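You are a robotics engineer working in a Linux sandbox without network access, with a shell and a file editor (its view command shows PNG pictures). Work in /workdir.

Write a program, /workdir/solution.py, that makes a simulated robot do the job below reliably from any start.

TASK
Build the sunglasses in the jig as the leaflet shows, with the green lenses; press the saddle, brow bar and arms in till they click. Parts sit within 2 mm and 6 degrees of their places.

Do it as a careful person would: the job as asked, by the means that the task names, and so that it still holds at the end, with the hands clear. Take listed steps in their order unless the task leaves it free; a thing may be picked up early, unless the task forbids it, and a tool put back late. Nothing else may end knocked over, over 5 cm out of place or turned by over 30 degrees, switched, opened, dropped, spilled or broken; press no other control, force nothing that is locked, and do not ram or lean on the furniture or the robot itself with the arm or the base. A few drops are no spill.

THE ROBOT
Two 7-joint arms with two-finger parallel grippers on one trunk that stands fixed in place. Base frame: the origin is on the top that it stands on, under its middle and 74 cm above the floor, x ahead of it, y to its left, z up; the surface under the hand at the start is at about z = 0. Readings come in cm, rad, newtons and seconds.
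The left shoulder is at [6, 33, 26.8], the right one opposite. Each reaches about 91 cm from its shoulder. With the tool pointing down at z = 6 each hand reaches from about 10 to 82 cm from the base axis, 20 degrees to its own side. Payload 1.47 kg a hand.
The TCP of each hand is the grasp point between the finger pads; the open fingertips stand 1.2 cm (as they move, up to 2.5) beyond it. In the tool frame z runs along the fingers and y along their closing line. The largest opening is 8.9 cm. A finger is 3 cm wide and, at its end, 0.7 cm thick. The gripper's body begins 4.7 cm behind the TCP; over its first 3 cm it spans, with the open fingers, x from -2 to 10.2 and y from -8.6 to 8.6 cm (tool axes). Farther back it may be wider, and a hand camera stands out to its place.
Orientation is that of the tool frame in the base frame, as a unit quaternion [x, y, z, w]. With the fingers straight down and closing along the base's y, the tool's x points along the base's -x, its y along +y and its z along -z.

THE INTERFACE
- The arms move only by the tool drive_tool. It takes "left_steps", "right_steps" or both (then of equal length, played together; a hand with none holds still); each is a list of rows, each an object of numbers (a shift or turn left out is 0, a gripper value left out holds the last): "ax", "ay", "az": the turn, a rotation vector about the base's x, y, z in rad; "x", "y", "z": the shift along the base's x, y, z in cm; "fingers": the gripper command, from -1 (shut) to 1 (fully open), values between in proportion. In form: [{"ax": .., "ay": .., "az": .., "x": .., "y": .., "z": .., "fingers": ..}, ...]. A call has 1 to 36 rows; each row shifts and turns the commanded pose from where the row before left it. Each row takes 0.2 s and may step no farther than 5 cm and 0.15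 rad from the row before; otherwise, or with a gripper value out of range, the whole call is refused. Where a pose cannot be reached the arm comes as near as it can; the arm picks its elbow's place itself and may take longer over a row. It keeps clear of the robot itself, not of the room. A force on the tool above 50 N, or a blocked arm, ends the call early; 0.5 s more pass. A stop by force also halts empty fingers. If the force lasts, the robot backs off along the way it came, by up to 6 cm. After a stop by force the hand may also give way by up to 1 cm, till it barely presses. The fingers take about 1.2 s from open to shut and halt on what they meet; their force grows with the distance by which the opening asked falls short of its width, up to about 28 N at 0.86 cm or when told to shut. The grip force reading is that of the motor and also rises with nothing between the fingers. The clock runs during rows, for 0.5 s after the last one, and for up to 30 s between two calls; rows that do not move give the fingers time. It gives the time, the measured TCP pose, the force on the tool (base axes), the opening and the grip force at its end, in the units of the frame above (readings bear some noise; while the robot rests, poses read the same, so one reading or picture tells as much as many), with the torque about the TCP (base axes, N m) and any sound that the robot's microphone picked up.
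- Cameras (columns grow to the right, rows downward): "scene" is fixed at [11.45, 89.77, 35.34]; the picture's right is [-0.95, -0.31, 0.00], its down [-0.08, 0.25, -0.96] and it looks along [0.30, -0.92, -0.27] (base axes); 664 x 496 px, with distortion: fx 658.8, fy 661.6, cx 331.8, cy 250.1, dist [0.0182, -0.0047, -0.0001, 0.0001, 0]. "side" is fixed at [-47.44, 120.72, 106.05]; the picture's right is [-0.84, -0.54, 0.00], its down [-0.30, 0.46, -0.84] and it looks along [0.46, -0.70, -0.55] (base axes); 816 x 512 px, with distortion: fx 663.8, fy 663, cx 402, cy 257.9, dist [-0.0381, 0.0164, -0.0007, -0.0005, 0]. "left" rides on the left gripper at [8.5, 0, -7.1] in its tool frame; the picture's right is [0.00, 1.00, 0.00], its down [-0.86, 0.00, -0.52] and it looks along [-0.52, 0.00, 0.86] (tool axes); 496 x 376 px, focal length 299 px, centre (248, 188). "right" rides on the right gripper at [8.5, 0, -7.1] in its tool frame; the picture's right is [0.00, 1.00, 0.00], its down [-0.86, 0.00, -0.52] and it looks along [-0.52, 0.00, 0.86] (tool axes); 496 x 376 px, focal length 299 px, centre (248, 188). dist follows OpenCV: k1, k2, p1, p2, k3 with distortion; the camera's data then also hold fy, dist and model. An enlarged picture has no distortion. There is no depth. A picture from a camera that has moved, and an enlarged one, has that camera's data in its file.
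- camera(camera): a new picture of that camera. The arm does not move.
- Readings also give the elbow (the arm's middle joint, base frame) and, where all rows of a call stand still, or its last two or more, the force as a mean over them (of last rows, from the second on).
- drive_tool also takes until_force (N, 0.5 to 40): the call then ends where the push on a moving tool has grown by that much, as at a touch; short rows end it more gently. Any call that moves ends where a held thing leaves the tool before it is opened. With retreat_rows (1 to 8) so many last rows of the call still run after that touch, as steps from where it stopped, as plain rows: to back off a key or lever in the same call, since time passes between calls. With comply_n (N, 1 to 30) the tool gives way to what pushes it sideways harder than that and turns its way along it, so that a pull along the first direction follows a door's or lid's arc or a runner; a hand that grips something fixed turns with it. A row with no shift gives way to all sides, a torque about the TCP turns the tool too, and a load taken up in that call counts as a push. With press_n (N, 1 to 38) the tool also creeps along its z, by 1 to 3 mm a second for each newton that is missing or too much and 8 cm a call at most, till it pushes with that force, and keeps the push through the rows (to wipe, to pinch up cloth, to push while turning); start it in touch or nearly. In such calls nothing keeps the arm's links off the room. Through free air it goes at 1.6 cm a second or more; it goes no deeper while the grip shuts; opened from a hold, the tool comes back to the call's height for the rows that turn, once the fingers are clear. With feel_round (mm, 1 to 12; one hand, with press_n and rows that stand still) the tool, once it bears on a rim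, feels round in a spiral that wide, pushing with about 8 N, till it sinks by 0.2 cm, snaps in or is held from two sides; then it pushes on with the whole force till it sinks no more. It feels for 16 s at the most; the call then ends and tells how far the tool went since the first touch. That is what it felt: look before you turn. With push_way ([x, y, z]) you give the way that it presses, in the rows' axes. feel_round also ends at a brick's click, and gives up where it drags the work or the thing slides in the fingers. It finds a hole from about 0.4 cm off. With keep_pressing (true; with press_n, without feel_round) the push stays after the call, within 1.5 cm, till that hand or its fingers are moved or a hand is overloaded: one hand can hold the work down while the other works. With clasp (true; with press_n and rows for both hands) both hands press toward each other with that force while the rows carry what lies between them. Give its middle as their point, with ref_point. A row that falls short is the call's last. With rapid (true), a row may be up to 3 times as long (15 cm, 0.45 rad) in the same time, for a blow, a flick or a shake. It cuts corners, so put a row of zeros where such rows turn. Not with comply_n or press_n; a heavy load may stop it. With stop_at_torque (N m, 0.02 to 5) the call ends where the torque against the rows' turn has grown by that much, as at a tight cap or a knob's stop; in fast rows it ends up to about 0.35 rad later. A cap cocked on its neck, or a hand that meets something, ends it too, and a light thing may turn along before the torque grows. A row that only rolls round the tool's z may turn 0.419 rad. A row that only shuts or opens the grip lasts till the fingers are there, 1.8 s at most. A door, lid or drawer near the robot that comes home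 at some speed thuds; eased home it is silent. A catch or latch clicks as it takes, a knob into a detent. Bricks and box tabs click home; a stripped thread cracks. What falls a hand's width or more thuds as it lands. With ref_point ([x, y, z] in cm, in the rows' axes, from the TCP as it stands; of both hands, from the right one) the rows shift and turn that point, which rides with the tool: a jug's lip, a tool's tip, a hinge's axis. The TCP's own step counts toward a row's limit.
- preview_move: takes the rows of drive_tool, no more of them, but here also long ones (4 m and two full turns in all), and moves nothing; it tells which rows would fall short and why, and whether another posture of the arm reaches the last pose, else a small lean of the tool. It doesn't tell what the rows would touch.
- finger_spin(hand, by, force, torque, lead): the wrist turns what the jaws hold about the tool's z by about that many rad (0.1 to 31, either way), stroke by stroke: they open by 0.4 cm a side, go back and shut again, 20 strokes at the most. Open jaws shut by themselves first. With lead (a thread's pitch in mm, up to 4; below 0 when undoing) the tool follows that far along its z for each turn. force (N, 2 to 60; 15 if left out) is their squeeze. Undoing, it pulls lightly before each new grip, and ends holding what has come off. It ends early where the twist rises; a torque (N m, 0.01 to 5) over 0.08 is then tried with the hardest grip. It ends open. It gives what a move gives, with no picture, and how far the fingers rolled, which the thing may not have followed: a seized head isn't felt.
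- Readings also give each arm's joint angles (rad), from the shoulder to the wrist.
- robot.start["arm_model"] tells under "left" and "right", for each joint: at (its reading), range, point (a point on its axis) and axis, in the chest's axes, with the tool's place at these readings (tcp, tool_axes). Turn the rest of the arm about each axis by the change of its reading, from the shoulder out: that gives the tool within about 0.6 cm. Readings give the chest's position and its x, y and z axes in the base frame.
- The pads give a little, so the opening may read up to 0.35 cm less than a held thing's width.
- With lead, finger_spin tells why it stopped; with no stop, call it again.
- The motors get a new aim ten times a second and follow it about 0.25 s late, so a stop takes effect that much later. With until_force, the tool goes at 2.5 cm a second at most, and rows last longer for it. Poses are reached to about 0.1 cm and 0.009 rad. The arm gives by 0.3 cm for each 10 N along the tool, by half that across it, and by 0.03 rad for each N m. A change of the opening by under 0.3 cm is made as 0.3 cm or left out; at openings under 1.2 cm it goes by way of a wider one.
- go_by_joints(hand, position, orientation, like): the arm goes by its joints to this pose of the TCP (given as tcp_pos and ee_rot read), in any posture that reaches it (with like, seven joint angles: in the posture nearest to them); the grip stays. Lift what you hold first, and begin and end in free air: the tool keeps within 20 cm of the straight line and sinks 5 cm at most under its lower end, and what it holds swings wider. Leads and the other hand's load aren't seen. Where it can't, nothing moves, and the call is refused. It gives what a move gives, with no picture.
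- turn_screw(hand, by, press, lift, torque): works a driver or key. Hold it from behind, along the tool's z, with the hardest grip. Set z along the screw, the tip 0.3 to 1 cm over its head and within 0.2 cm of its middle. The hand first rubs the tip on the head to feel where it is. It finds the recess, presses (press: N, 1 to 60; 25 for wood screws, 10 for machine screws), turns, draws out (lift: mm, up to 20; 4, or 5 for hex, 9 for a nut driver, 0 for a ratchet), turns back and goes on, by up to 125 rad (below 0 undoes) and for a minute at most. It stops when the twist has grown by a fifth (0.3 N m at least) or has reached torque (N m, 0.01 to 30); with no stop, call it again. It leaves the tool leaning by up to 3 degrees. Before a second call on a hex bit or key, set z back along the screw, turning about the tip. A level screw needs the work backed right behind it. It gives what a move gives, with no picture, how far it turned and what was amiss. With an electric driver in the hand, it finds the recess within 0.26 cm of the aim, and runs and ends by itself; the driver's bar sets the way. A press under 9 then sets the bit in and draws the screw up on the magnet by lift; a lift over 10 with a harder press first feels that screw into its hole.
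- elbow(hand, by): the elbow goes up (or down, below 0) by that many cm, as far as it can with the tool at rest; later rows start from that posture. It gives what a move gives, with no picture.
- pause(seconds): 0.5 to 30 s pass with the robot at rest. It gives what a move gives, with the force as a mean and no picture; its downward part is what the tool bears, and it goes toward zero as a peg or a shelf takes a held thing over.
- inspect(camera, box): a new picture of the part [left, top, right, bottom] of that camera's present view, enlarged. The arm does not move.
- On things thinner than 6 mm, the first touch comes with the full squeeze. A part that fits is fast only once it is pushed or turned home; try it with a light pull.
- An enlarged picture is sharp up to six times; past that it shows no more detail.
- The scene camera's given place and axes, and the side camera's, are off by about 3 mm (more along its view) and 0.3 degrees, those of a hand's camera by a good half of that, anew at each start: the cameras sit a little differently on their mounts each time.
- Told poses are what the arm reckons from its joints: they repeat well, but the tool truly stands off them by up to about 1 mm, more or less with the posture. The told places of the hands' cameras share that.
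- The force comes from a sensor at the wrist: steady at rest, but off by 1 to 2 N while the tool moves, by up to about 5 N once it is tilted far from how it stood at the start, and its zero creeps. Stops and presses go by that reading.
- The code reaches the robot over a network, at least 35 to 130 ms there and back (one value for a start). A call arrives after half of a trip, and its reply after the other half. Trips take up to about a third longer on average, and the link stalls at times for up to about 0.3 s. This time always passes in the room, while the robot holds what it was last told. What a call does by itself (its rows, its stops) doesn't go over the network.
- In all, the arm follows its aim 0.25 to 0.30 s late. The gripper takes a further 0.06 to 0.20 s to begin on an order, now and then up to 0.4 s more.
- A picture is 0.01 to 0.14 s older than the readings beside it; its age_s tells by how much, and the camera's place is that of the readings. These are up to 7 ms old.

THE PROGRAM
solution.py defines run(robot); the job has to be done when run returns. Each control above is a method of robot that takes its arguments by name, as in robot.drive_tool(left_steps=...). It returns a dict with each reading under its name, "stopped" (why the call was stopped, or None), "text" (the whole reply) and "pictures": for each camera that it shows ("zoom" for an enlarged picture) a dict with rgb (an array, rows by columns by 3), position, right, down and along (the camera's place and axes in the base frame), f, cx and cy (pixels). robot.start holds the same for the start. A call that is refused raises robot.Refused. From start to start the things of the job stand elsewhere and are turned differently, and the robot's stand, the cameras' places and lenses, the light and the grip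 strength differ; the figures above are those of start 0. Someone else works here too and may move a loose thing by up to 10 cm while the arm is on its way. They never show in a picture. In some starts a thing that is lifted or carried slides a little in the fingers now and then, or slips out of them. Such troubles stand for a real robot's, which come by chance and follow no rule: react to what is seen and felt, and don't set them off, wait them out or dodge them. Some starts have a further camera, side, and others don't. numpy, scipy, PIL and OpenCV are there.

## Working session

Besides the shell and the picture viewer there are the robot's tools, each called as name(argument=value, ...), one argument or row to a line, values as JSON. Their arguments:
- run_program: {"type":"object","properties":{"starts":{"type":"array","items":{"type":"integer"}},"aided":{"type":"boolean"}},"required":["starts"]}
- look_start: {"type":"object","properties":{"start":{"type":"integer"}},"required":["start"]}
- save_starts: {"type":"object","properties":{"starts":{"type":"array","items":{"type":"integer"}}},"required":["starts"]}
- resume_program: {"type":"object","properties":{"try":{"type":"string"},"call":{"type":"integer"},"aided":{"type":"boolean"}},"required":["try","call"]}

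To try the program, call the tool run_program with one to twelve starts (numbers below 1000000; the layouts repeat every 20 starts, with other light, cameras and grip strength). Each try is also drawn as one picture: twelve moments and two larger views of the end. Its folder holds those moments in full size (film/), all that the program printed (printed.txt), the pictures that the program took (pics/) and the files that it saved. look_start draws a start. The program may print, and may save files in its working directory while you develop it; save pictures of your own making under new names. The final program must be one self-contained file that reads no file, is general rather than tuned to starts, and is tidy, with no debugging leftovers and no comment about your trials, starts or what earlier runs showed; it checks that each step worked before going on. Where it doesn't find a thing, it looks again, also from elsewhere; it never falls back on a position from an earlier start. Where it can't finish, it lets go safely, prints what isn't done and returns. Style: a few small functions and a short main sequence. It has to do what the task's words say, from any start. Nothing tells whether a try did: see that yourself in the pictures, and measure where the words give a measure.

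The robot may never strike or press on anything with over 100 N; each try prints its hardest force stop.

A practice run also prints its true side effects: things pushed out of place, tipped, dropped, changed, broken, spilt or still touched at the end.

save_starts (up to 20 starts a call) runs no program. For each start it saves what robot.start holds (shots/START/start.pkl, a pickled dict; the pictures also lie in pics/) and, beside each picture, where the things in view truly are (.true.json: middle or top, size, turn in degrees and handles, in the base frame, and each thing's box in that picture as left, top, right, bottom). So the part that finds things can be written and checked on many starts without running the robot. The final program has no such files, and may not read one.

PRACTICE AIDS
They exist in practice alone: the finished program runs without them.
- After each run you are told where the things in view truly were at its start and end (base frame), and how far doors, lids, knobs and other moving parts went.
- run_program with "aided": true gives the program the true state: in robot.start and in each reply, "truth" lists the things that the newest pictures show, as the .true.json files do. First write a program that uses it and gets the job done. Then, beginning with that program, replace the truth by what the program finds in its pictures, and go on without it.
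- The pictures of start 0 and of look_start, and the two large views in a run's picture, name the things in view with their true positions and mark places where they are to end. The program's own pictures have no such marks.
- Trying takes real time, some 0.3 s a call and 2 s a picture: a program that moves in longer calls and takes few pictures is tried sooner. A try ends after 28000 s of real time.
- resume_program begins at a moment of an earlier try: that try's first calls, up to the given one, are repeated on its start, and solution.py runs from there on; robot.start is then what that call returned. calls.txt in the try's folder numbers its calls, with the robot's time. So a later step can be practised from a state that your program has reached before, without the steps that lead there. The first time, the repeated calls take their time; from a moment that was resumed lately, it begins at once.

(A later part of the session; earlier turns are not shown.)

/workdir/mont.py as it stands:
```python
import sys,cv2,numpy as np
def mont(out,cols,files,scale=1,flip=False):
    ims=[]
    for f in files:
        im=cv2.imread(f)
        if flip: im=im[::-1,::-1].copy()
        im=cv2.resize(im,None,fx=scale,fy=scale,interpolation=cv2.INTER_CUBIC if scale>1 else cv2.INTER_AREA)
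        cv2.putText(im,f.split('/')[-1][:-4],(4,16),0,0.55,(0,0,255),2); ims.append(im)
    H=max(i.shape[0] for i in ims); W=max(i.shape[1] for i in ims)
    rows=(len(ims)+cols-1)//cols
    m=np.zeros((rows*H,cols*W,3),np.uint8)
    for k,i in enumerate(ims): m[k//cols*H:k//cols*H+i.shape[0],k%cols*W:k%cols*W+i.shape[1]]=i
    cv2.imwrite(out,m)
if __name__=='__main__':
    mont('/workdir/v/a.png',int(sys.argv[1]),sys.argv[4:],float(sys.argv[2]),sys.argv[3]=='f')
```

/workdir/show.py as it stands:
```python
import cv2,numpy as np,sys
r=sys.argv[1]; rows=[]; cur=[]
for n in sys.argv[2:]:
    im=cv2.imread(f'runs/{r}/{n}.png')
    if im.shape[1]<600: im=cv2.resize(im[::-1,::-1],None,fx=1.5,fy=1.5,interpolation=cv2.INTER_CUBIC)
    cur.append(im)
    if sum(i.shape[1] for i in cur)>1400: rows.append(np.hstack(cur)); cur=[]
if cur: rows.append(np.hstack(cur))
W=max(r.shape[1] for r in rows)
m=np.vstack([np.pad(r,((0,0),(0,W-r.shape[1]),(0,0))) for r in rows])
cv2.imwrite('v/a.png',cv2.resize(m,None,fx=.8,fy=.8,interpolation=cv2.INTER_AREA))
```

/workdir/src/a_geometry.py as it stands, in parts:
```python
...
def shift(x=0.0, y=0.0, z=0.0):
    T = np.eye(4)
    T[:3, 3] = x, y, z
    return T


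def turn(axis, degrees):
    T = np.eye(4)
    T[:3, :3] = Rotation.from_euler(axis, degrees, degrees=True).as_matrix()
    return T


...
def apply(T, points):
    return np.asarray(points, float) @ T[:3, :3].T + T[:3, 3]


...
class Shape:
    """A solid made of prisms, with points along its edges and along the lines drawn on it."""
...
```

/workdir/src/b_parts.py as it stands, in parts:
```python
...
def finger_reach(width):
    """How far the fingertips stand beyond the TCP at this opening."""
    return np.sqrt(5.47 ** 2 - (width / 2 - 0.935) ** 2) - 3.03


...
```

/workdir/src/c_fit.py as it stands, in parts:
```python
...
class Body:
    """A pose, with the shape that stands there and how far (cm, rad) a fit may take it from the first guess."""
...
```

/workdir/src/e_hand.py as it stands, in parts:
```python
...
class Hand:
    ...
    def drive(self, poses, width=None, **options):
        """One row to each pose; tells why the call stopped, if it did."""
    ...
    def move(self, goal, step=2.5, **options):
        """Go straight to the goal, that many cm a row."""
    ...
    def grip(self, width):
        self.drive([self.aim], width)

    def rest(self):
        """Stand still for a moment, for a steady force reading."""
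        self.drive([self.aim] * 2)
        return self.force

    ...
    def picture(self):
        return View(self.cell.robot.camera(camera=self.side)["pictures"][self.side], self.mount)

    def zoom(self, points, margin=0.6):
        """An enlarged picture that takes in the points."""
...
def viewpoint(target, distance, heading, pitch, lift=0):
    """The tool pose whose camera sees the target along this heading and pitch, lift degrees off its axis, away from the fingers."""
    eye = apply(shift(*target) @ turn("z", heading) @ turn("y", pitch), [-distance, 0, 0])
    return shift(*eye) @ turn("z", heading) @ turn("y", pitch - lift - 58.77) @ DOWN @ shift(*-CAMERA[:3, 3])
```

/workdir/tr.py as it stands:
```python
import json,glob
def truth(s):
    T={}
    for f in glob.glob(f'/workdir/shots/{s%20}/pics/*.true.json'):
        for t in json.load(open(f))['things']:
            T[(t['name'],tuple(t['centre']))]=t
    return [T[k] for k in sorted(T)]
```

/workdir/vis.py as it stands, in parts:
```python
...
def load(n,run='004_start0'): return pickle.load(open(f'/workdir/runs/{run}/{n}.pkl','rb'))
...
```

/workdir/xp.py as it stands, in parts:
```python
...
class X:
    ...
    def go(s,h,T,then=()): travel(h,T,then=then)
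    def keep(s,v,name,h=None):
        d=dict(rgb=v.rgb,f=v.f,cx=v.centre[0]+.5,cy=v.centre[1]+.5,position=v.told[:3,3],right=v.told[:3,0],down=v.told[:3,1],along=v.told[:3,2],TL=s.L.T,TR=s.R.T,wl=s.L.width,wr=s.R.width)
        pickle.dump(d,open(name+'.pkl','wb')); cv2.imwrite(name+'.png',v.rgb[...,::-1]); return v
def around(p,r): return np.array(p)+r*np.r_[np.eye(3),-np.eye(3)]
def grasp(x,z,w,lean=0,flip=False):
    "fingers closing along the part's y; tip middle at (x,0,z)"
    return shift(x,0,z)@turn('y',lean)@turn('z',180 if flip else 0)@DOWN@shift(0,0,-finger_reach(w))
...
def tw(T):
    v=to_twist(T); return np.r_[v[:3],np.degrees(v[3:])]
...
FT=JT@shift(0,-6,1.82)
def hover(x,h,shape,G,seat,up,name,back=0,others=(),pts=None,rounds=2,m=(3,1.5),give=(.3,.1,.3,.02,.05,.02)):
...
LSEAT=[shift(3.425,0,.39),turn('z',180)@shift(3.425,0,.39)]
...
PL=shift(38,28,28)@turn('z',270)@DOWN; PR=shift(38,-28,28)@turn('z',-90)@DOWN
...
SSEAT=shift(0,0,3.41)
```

View /workdir/v/a.png

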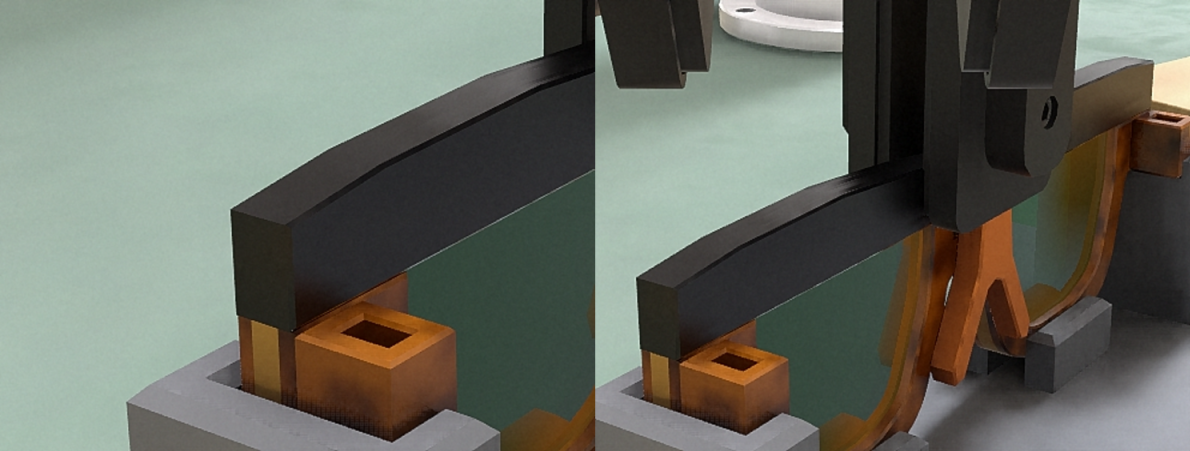

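```bash
cd /workdir
cat > solution.py <<'EOF'
import sys; sys.path.insert(0,'/workdir')
from xp import *
def run(robot):
    x=X(robot); L,R=x.L,x.R
    L.grip(2); L.move(shift(z=3)@L.aim); L.grip(0); x.go(R,PR)
    for s in 1,-1:
        T=FT@shift(s*6,0,4.9)@grasp(0,0,0)
        L.move(shift(z=2)@T); L.move(shift(z=.3)@T)
        L.drive([L.aim]*8,press_n=30); print(L.T[2,3],L.force,x.now['time'])
        L.move(shift(z=2)@T)
    O=[(LENS,s) for s in LSEAT]+[(SADDLE,SSEAT),(BROW,shift(z=3.8))]
    x.go(L,PL); R.grip(8.87); L.grip(8.87)
    for k,c in enumerate(((33.1,-30.3),(33.3,-36.5))):
        A=Body(TEMPLE,shift(*c,3.6)@turn('z',2)@shift(-6.35),[.3]*3+[.05]*3)
        hb=Body(Shape([box(u,u+1,t*.25,t*.85,-2.4,z) for u,z in ((1.05,.4),(7.85,.6)) for t in (1,-1)],.3),A.T)
        if k: x.go(L,PL)
        V=[]
        for hd,pt in ((-90,50),(-20,70)):
            x.go(R,viewpoint(apply(A.T,[4,0,0]),20,hd,pt,10)); V.append(x.keep(R.zoom(apply(A.T,TEMPLE.hull)),f'A{k}{hd}'))
        fit(V,[A],[hb]); print('arm',tw(A.T))
        G=grasp(1.2,.5,.44); g=A.T@G; seat=shift((-6.85,6.85)[k],.875,3.79)@turn('z',90); P=FT@seat
        x.go(R,shift(z=7)@g); R.grip(2); R.move(g,1,until_force=3); R.grip(0); print('width',R.width,R.rest())
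        R.move(shift(z=8)@g,1); R.load=Body(TEMPLE,inv(G))
        x.go(R,shift(z=7)@P@G); R.move(shift(z=1.6)@P@G)
        for hd in (245,255,235,265):
            try: x.go(L,viewpoint(apply(P,[2,0,.5]),22,hd,25,0)); print(hd); break
            except Trouble: pass
        a=hover(x,R,TEMPLE,G,seat,1.6,f'arm{k}',0,O,m=(1,.5),rounds=1)
        R.move(shift(z=-.8)@a)
        R.drive([R.aim]*3,press_n=10,feel_round=2); print(R.force,x.now['time'])
        x.keep(L.zoom(apply(P,TEMPLE.hull),.5),f'in{k}')
        R.grip(2); R.load=None; R.move(shift(z=3)@R.aim); R.grip(0)
        T=P@grasp(1.2,.97,0); R.move(shift(z=.5)@T)
        R.drive([R.aim]*8,press_n=30); print(R.T[2,3],R.force,x.now['time'])
        R.move(shift(z=7)@T); R.grip(8.87)
        x.keep(L.zoom(apply(P,TEMPLE.hull),.5),f'out{k}')
EOF
```

```text
(no output)
```

resume_program(
  try="runs/017_start0",
  call=182,
)

```text
start 0: the program ran to its end; ended at 363 s after 68 calls; force stops 0; side effects: none; picture: runs/018_start0/film.png
truly, at the start (base frame, cm): frame front middle [29.3, 35.3, 3.1], turned -106.0 degrees; green lens middle [24.2, -20.4, 3.4], turned -88.0 degrees; green lens middle [35.8, -20.0, 3.4], turned -88.0 degrees; nose saddle middle [39.6, 21.0, 1.5], turned -125.0 degrees; brow bar middle [36.5, 33.2, 2.9], turned -106.0 degrees; temple arm middle [33.2, -30.3, 3.2], turned -88.0 degrees; temple arm middle [33.4, -36.5, 3.2], turned -88.0 degrees; yellow lens middle [41.6, -19.9, 3.4], turned -88.0 degrees; yellow lens middle [30.0, -20.2, 3.4], turned -88.0 degrees; frame jig middle [35.9, 0.5, 2.9], turned -90.0 degrees; left sunglasses parts board middle [36.0, 33.4, 2.1], turned -106.0 degrees; sunglasses leaflet middle [62.9, 0.5, 13.3],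 turned -90.0 degrees; right sunglasses parts board middle [33.3, -28.3, 2.1], turned -88.0 degrees
truly, at the end (base frame, cm): frame front middle [30.4, 0.5, 3.7], turned -90.0 degrees; green lens middle [29.9, -2.9, 4.1], turned -90.0 degrees; green lens middle [29.9, 3.9, 4.1], turned 90.0 degrees; nose saddle middle [30.2, 0.5, 4.2], turned -90.0 degrees; brow bar middle [29.9, 0.5, 5.9], turned -90.0 degrees; temple arm middle [37.1, 7.3, 5.2], turned -90.0 degrees; temple arm middle [37.1, -6.4, 5.2], turned -90.0 degrees; frame jig middle [35.9, 0.5, 2.9], turned -90.0 degrees; yellow lens middle [29.9, -20.4, 3.4], turned -88.0 degrees; yellow lens middle [41.5, -20.0, 3.4], turned -88.0 degrees; right sunglasses parts board middle [33.2, -28.5, 2.1], turned -88.0 degrees; sunglasses leaflet middle [62.9, 0.5, 13.3], turned -90.0 degrees; left sunglasses parts board middle [36.0, 33.4, 2.1], turned -106.0 degrees
9.13 [-7.8 10.7 29.6] 268.0
9.14 [-10.3   9.7  29.4] 273.8
arm [ 26.796 -30.62    3.529  -3.524  -0.035   2.018]
width 0.44 [-0.6  1.3  3.8]
245
arm0 off [ 0.014 -0.04  -0.105  1.135  0.577 -0.292] inhand [ 0.012 -0.     0.133 -1.061 -0.717  0.182] frame [-0.018  0.011 -0.004 -0.025 -0.073 -0.003]
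   >> the right tool went since the first touch: [0.0, -0.04, -0.09] | heard: snap | stopped in row 3 (right hand): it sank and bears again, or is held from two sides; the commanded pose is now the measured one
[-0.5  0.2  1.2] 306.3
8.95 [-7.5 -8.6 29.4] 313.4
arm [ 26.98  -36.962   3.558  -3.736   0.04    2.21 ]
width 0.44 [-0.7  2.5  4.7]
245
arm1 off [-0.041 -0.022 -0.075  1.358  0.608 -0.313] inhand [ 0.002  0.018  0.096 -1.611 -0.401  0.08 ] frame [-0.012  0.01  -0.006 -0.019  0.025  0.   ]
   >> the right tool went since the first touch: [-0.09, -0.03, -0.1] | heard: snap | stopped in row 3 (right hand): it sank and bears again, or is held from two sides; the commanded pose is now the measured one
[-0.7 -0.2  1.6] 352.9
8.94 [-6.9 -9.2 30.1] 359.7
```

```bash
cd /workdir && python show.py 018_start0 arm1 in1 out1
```

```text
(no output)
```

View /workdir/v/a.png

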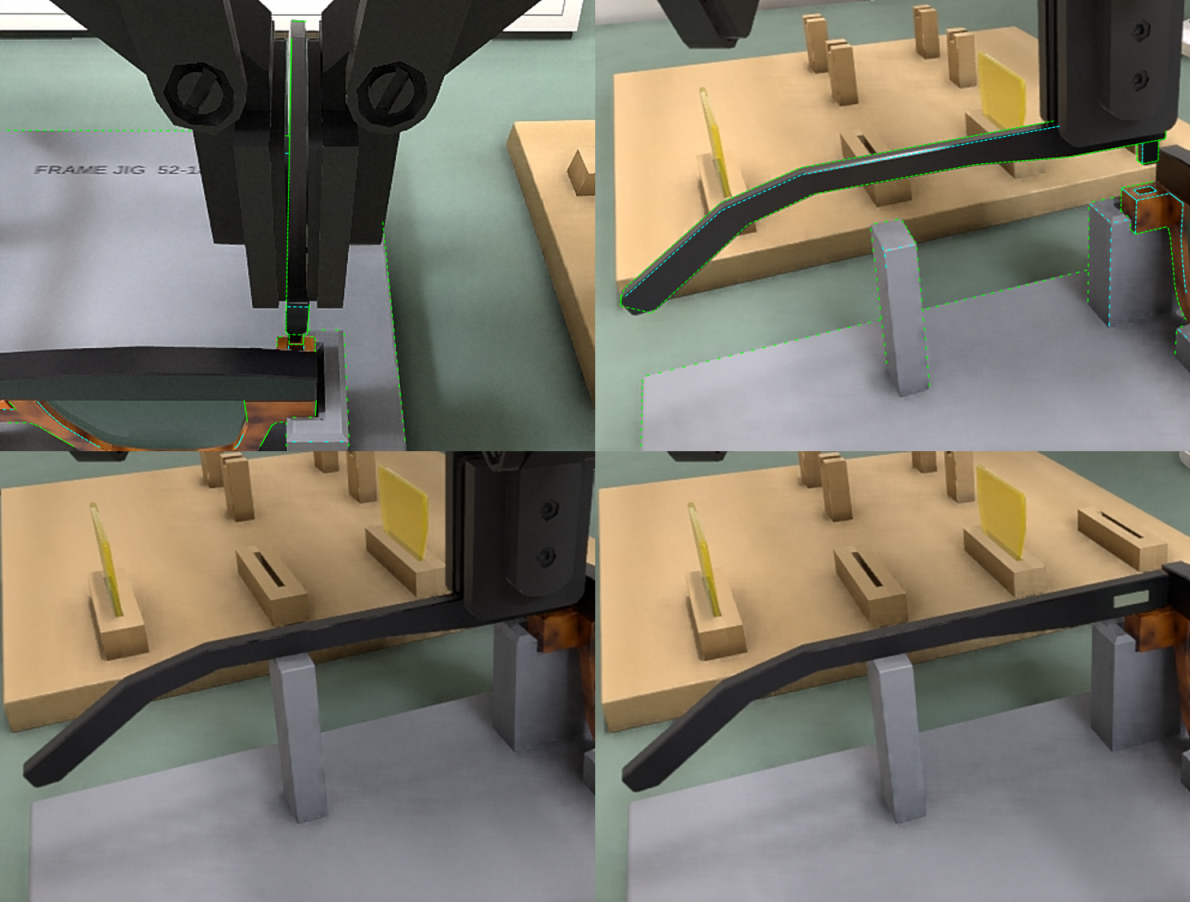

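```bash
cd /workdir
python mont.py 3 1 f runs/018_start0/A0-90.png runs/018_start0/A1-90.png runs/018_start0/out0.png runs/004_start0/Aa0.png runs/004_start0/Aa1.png runs/004_start0/A0.png; ls runs/018_start0/film | tail -4
```

```text
08_337s.png
09_355s.png
10_355s.png
11_363s.png
```

View /workdir/v/a.png

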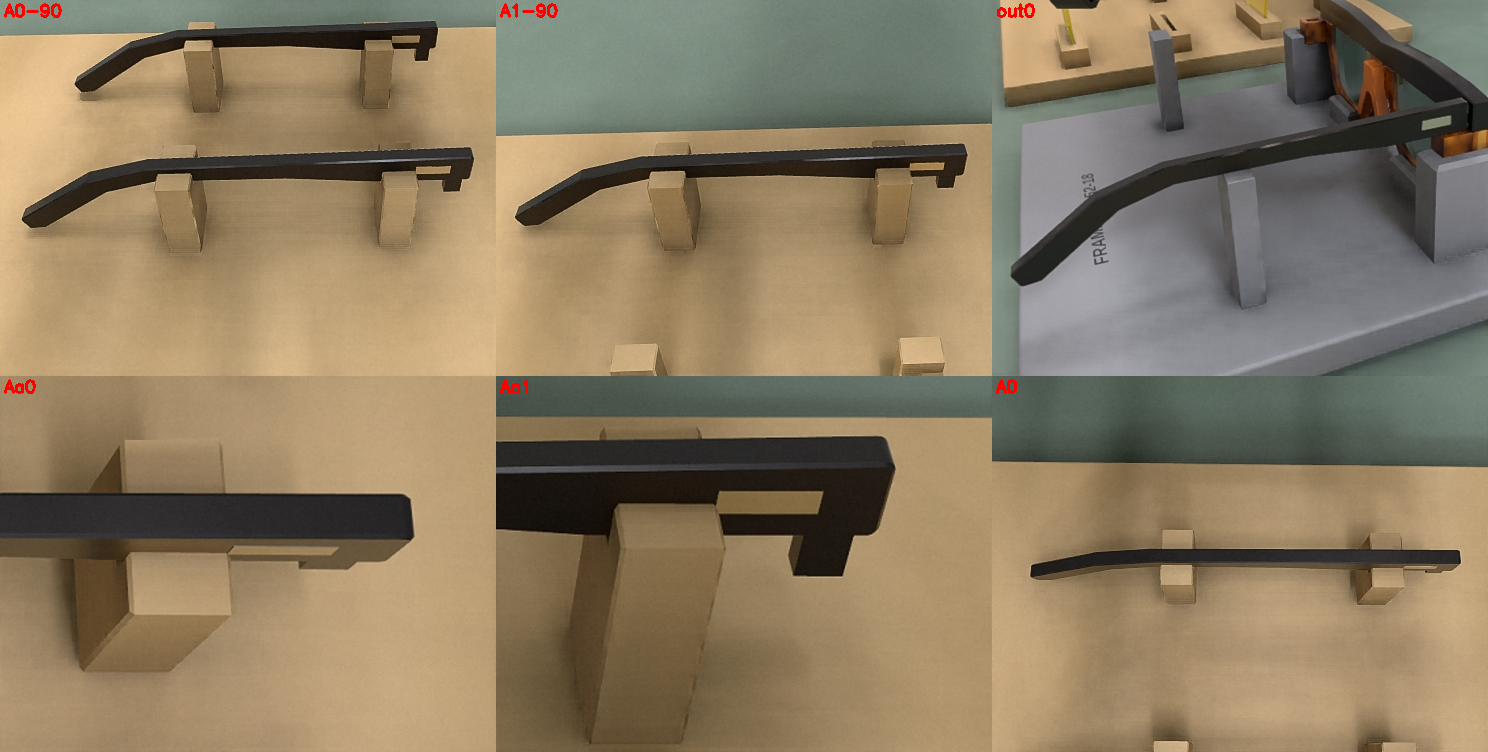

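```bash
cd /workdir
python - <<'EOF'
import pickle,numpy as np
from tr import truth
np.set_printoptions(precision=0,suppress=True,linewidth=200)
for s in range(20):
    d=pickle.load(open(f'shots/{s}/start.pkl','rb')); T={t['name']:t for t in truth(s)}
    f=lambda n:(' %s(%.0f,%.0f,%.1f|%d,%d)'%(n.split()[0][:2]+n.split()[-1][:2],*T[n]['centre'],T[n]['yaw'],T[n]['tilt'])) if n in T else ' ?'
    print(s,np.array(d['left_tcp_pos']),np.array(d['right_tcp_pos']),''.join(f(n) for n in ('frame jig','sunglasses leaflet','left sunglasses parts board','right sunglasses parts board','frame front','nose saddle')))
print(set(t['name'] for s in range(20) for t in truth(s)))
EOF
```

```text
0 [41. 22. 33.] [38. -9. 31.]  frji(36,0,2.9|-90,0) sule(63,0,13.3|-90,0) lebo(36,33,2.1|-106,0) ribo(33,-28,2.1|-88,0) frfr(29,35,3.1|-106,0) nosa(40,21,1.5|-125,72)
1 [41. 21. 25.] [ 43. -18.  27.]  frji(36,0,2.9|-90,0) sule(63,11,13.3|-89,0) lebo(37,26,2.1|-100,0) ribo(32,-28,2.1|-97,0) frfr(32,36,3.1|-54,0) nosa(44,35,1.5|-19,72)
2 [43. 17. 27.] [ 45. -12.  29.]  frji(31,0,2.9|-90,0) sule(58,2,13.3|-89,0) lebo(31,28,2.1|-101,0) ribo(31,-25,2.1|-87,0) frfr(26,29,3.1|88,0) nosa(41,33,1.5|-128,72)
3 [38. 27. 35.] [ 38. -10.  30.]  frji(36,10,2.9|-90,0) sule(63,10,13.3|-88,0) lebo(36,38,2.1|-83,0) ribo(36,-16,2.1|-86,0) frfr(40,25,1.9|-172,0) nosa(31,37,1.5|-5,72)
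4 [43. 17. 26.] [ 41. -22.  25.]  frji(31,-4,2.9|-90,0) sule(57,-9,13.3|-89,0) lebo(33,28,2.1|-93,0) ribo(28,-31,2.1|-90,0) frfr(26,28,3.1|-93,0) nosa(38,30,1.5|9,72)
5 [39. 25. 29.] [ 44. -14.  28.]  frji(31,6,2.9|-90,0) sule(58,8,13.3|-90,0) lebo(31,34,2.1|-97,0) ribo(28,-25,2.1|-86,0) frfr(24,35,3.1|-97,0) nosa(39,38,1.5|59,72)
6 [48. 39. 26.] [39. -6. 34.]  frji(36,10,2.9|-90,0) sule(63,15,13.3|-91,0) lebo(38,40,2.1|-87,0) ribo(33,-16,2.1|-103,0) frfr(31,39,3.1|-87,0) nosa(49,34,1.5|99,72)
7 [38. 11. 33.] [ 39. -26.  33.]  frji(31,-4,2.9|-90,0) sule(57,-1,13.3|-88,0) lebo(31,26,2.1|-91,0) ribo(31,-31,2.1|-89,0) frfr(24,27,3.1|-91,0) nosa(41,19,1.5|-178,72)
8 [35. 18. 34.] [ 42. -20.  28.]  frji(36,0,2.9|-90,0) sule(63,0,13.3|-90,0) lebo(38,31,2.1|-89,0) ribo(32,-29,2.1|-91,0) frfr(33,33,3.1|107,0) nosa(49,37,1.5|-37,69)
9 [36. 15. 32.] [ 42. -20.  28.]  frji(31,0,2.9|-90,0) sule(58,2,13.3|-90,0) lebo(31,29,2.1|-93,0) ribo(28,-25,2.1|-92,0) frfr(24,29,3.1|-93,0) nosa(40,35,1.5|106,72)
10 [44. 23. 29.] [ 38. -10.  29.]  frji(36,0,2.9|-90,0) sule(59,-9,13.3|-91,0) lebo(37,29,2.1|-99,0) ribo(32,-24,2.1|-89,0) frfr(31,32,3.1|-130,0) nosa(42,29,1.5|169,72)
11 [37. 13. 34.] [ 40. -22.  29.]  frji(36,0,2.9|-90,0) sule(60,11,13.3|-100,0) lebo(30,28,2.1|-80,0) ribo(33,-27,2.1|-93,0) frfr(35,22,3.1|99,0) nosa(41,20,1.5|-157,72)
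12 [37. 13. 32.] [ 55. -31.  25.]  frji(36,0,2.9|-90,0) sule(63,2,13.3|-91,0) lebo(30,30,2.1|-64,0) ribo(35,-30,2.1|-74,0) frfr(37,18,1.0|-148,93) nosa(27,27,1.5|157,72)
13 [42. 20. 29.] [ 36. -15.  32.]  frji(36,0,2.9|-90,0) sule(62,-2,13.3|-90,0) lebo(35,31,2.1|-94,0) ribo(32,-27,2.1|-92,0) frfr(44,20,3.1|-66,0) nosa(28,24,1.5|-18,72)
14 [43. 25. 32.] [ 43. -18.  25.]  frji(36,0,2.9|-90,0) sule(63,3,13.3|-89,0) lebo(35,30,2.1|-109,0) ribo(36,-27,2.1|-97,0) frfr(29,33,3.1|-109,0) nosa(43,23,1.5|13,72)
15 [43. 29. 28.] [ 38. -11.  31.]  frji(36,6,2.9|-90,0) sule(63,6,13.3|-90,0) lebo(36,34,2.1|-93,0) ribo(37,-23,2.1|-86,0) frfr(30,38,3.1|-96,0) nosa(32,20,0.6|54,90)
16 [40. 24. 29.] [ 36. -16.  35.]  frji(26,0,2.9|-90,0) sule(53,0,13.3|-90,0) lebo(28,29,2.1|-89,0) ribo(27,-27,2.1|-84,0) frfr(22,31,3.1|96,0) nosa(27,15,0.9|18,110)
17 [35. 18. 34.] [ 36. -16.  32.]  frji(36,0,2.9|-90,0) sule(62,-7,13.3|-91,0) lebo(37,30,2.1|-96,0) ribo(33,-26,2.1|-80,0) frfr(31,15,0.5|-170,69) nosa(33,22,1.5|81,72)
18 [38. 26. 33.] [ 44. -14.  26.]  frji(26,0,2.9|-90,0) sule(53,-2,13.3|-90,0) lebo(26,33,2.1|-95,0) ribo(27,-26,2.1|-82,0) frfr(20,33,3.1|74,0) nosa(37,42,1.5|78,72)
19 [36. 14. 32.] [ 43. -17.  30.]  frji(36,0,2.9|-90,0) sule(63,3,13.3|-90,0) lebo(36,27,2.1|-77,0) ribo(34,-28,2.1|-87,0) frfr(30,29,3.1|-71,0) nosa(50,28,0.9|-79,42)
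{'left sunglasses parts board', 'nose saddle', 'frame jig', 'right sunglasses parts board', 'sunglasses leaflet', 'temple arm', 'brow bar', 'yellow lens', 'frame front', 'green lens'}
```

```bash
cd /workdir && python mont.py 5 0.6 f $(for s in 1 5 10 12 15 16 17 19 3 8; do echo shots/$s/pics/000_left.png shots/$s/pics/000_right.png; done)
```

```text
(no output)
```

View /workdir/v/a.png

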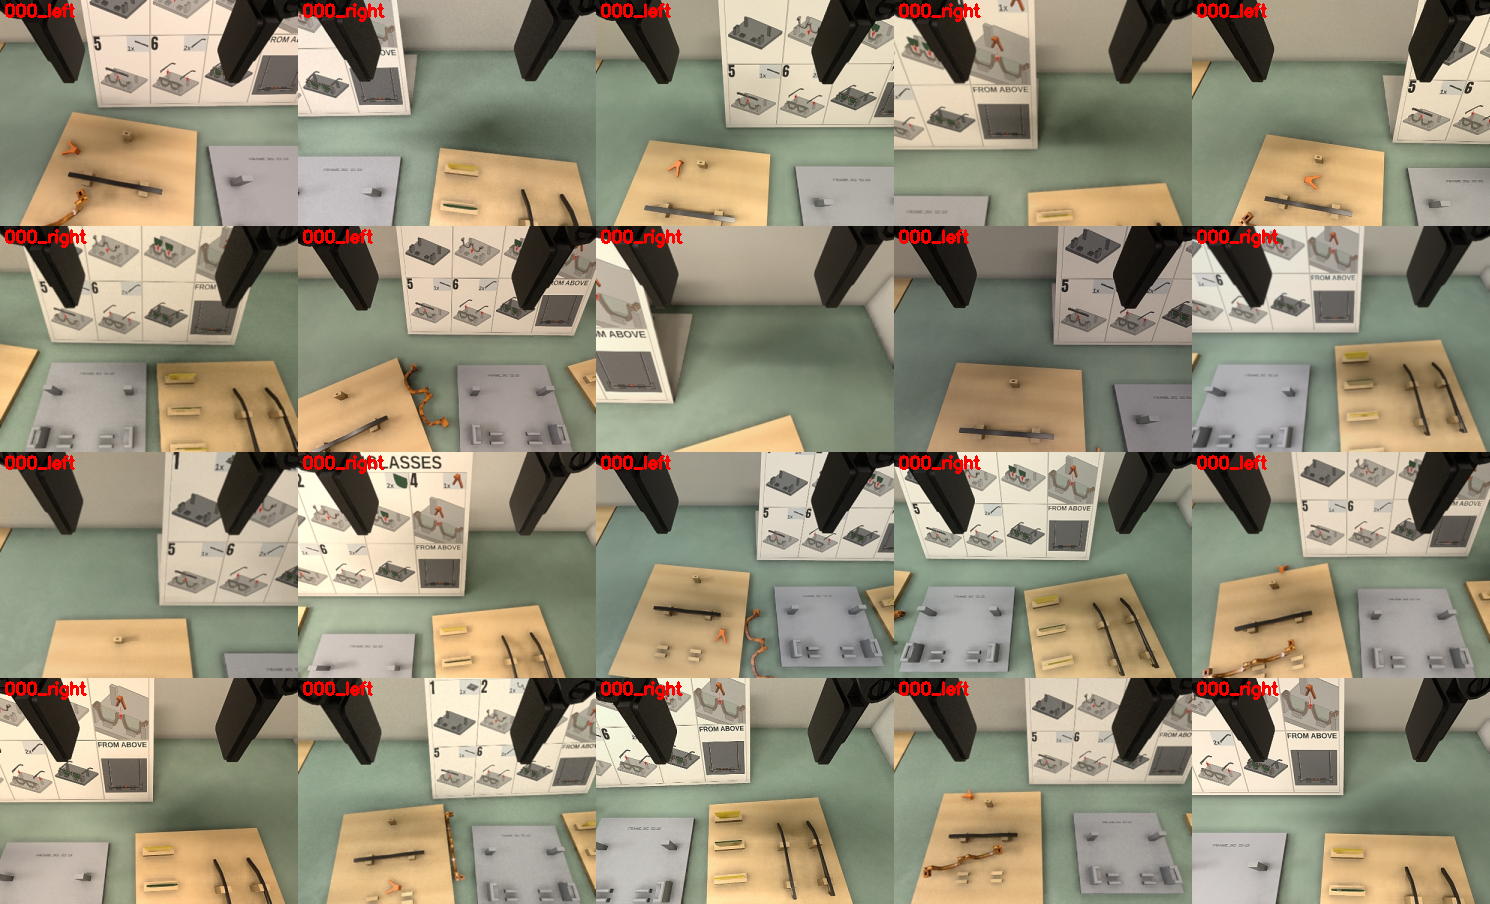

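```bash
cd /workdir && cat > solution.py <<'EOF'
import sys; sys.path.insert(0,'/workdir')
from xp import *
from tr import truth
def layout(robot):
    return min(range(20),key=lambda s:sum(np.abs(np.subtract(pickle.load(open(f'/workdir/shots/{s}/start.pkl','rb'))[k],robot.start[k])).sum() for k in ('left_tcp_pos','right_tcp_pos')))
def run(robot):
    x=X(robot); L,R=x.L,x.R; s=layout(robot)
    for h in L,R: h.mount.T=h.mount.guess=np.eye(4)
    T={t['name']:t for t in truth(s)}; c=lambda n:np.array(T[n]['centre'])
    j=c('frame jig'); x.right_wall=j[1]-60; x.far_wall=j[0]+39
    x.leaflet=Body(LEAFLET,shift(*c('sunglasses leaflet')[:2])@turn('z',T['sunglasses leaflet']['yaw']+90)@shift(-9.65))
    pickle.dump(dict(layout=s),open('info.pkl','wb')); bad=[]
    park={h:viewpoint([36,y,0],51,0,72) for h,y in ((L,22),(R,-20))}
    for h in L,R: x.go(h,park[h])
    for h in L,R: x.keep(h.picture(),'survey_'+h.side)
    def look(h,name,p,r,views,d=21):
        for k,hds in enumerate(views):
            for hd,pt in hds:
                try: x.go(h,viewpoint(p,d,hd,pt,8))
                except Trouble: continue
                x.keep(h.zoom(around(p,r),.5),f'{name}{k}'); break
            else: bad.append(name+str(k))
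    for h,sg in (L,-1),(R,1):
        look(h,'jig_'+h.side,j,12,[[(0,60),(0,70)],[(sg*90,55),(sg*90,65)],[(180,60),(180,70),(sg*150,70)]],27)
        two=[[(0,60),(0,70),(20,75)],[(sg*90,55),(sg*90,65),(-sg*90,60)]]
        look(h,'board_'+h.side,c(h.side+' sunglasses parts board'),14,two,32)
        if h is L:
            look(h,'front',c('frame front'),8,two); look(h,'saddle',c('nose saddle'),2.5,two)
        else:
            for i,t in enumerate([t for t in truth(s) if t['name']=='green lens']): look(h,f'lens{i}_',t['centre'],3,[[(180,45),(180,55),(150,55)]])
        x.go(h,park[h])
    print(s,bad)
EOF
```

```text
(no output)
```

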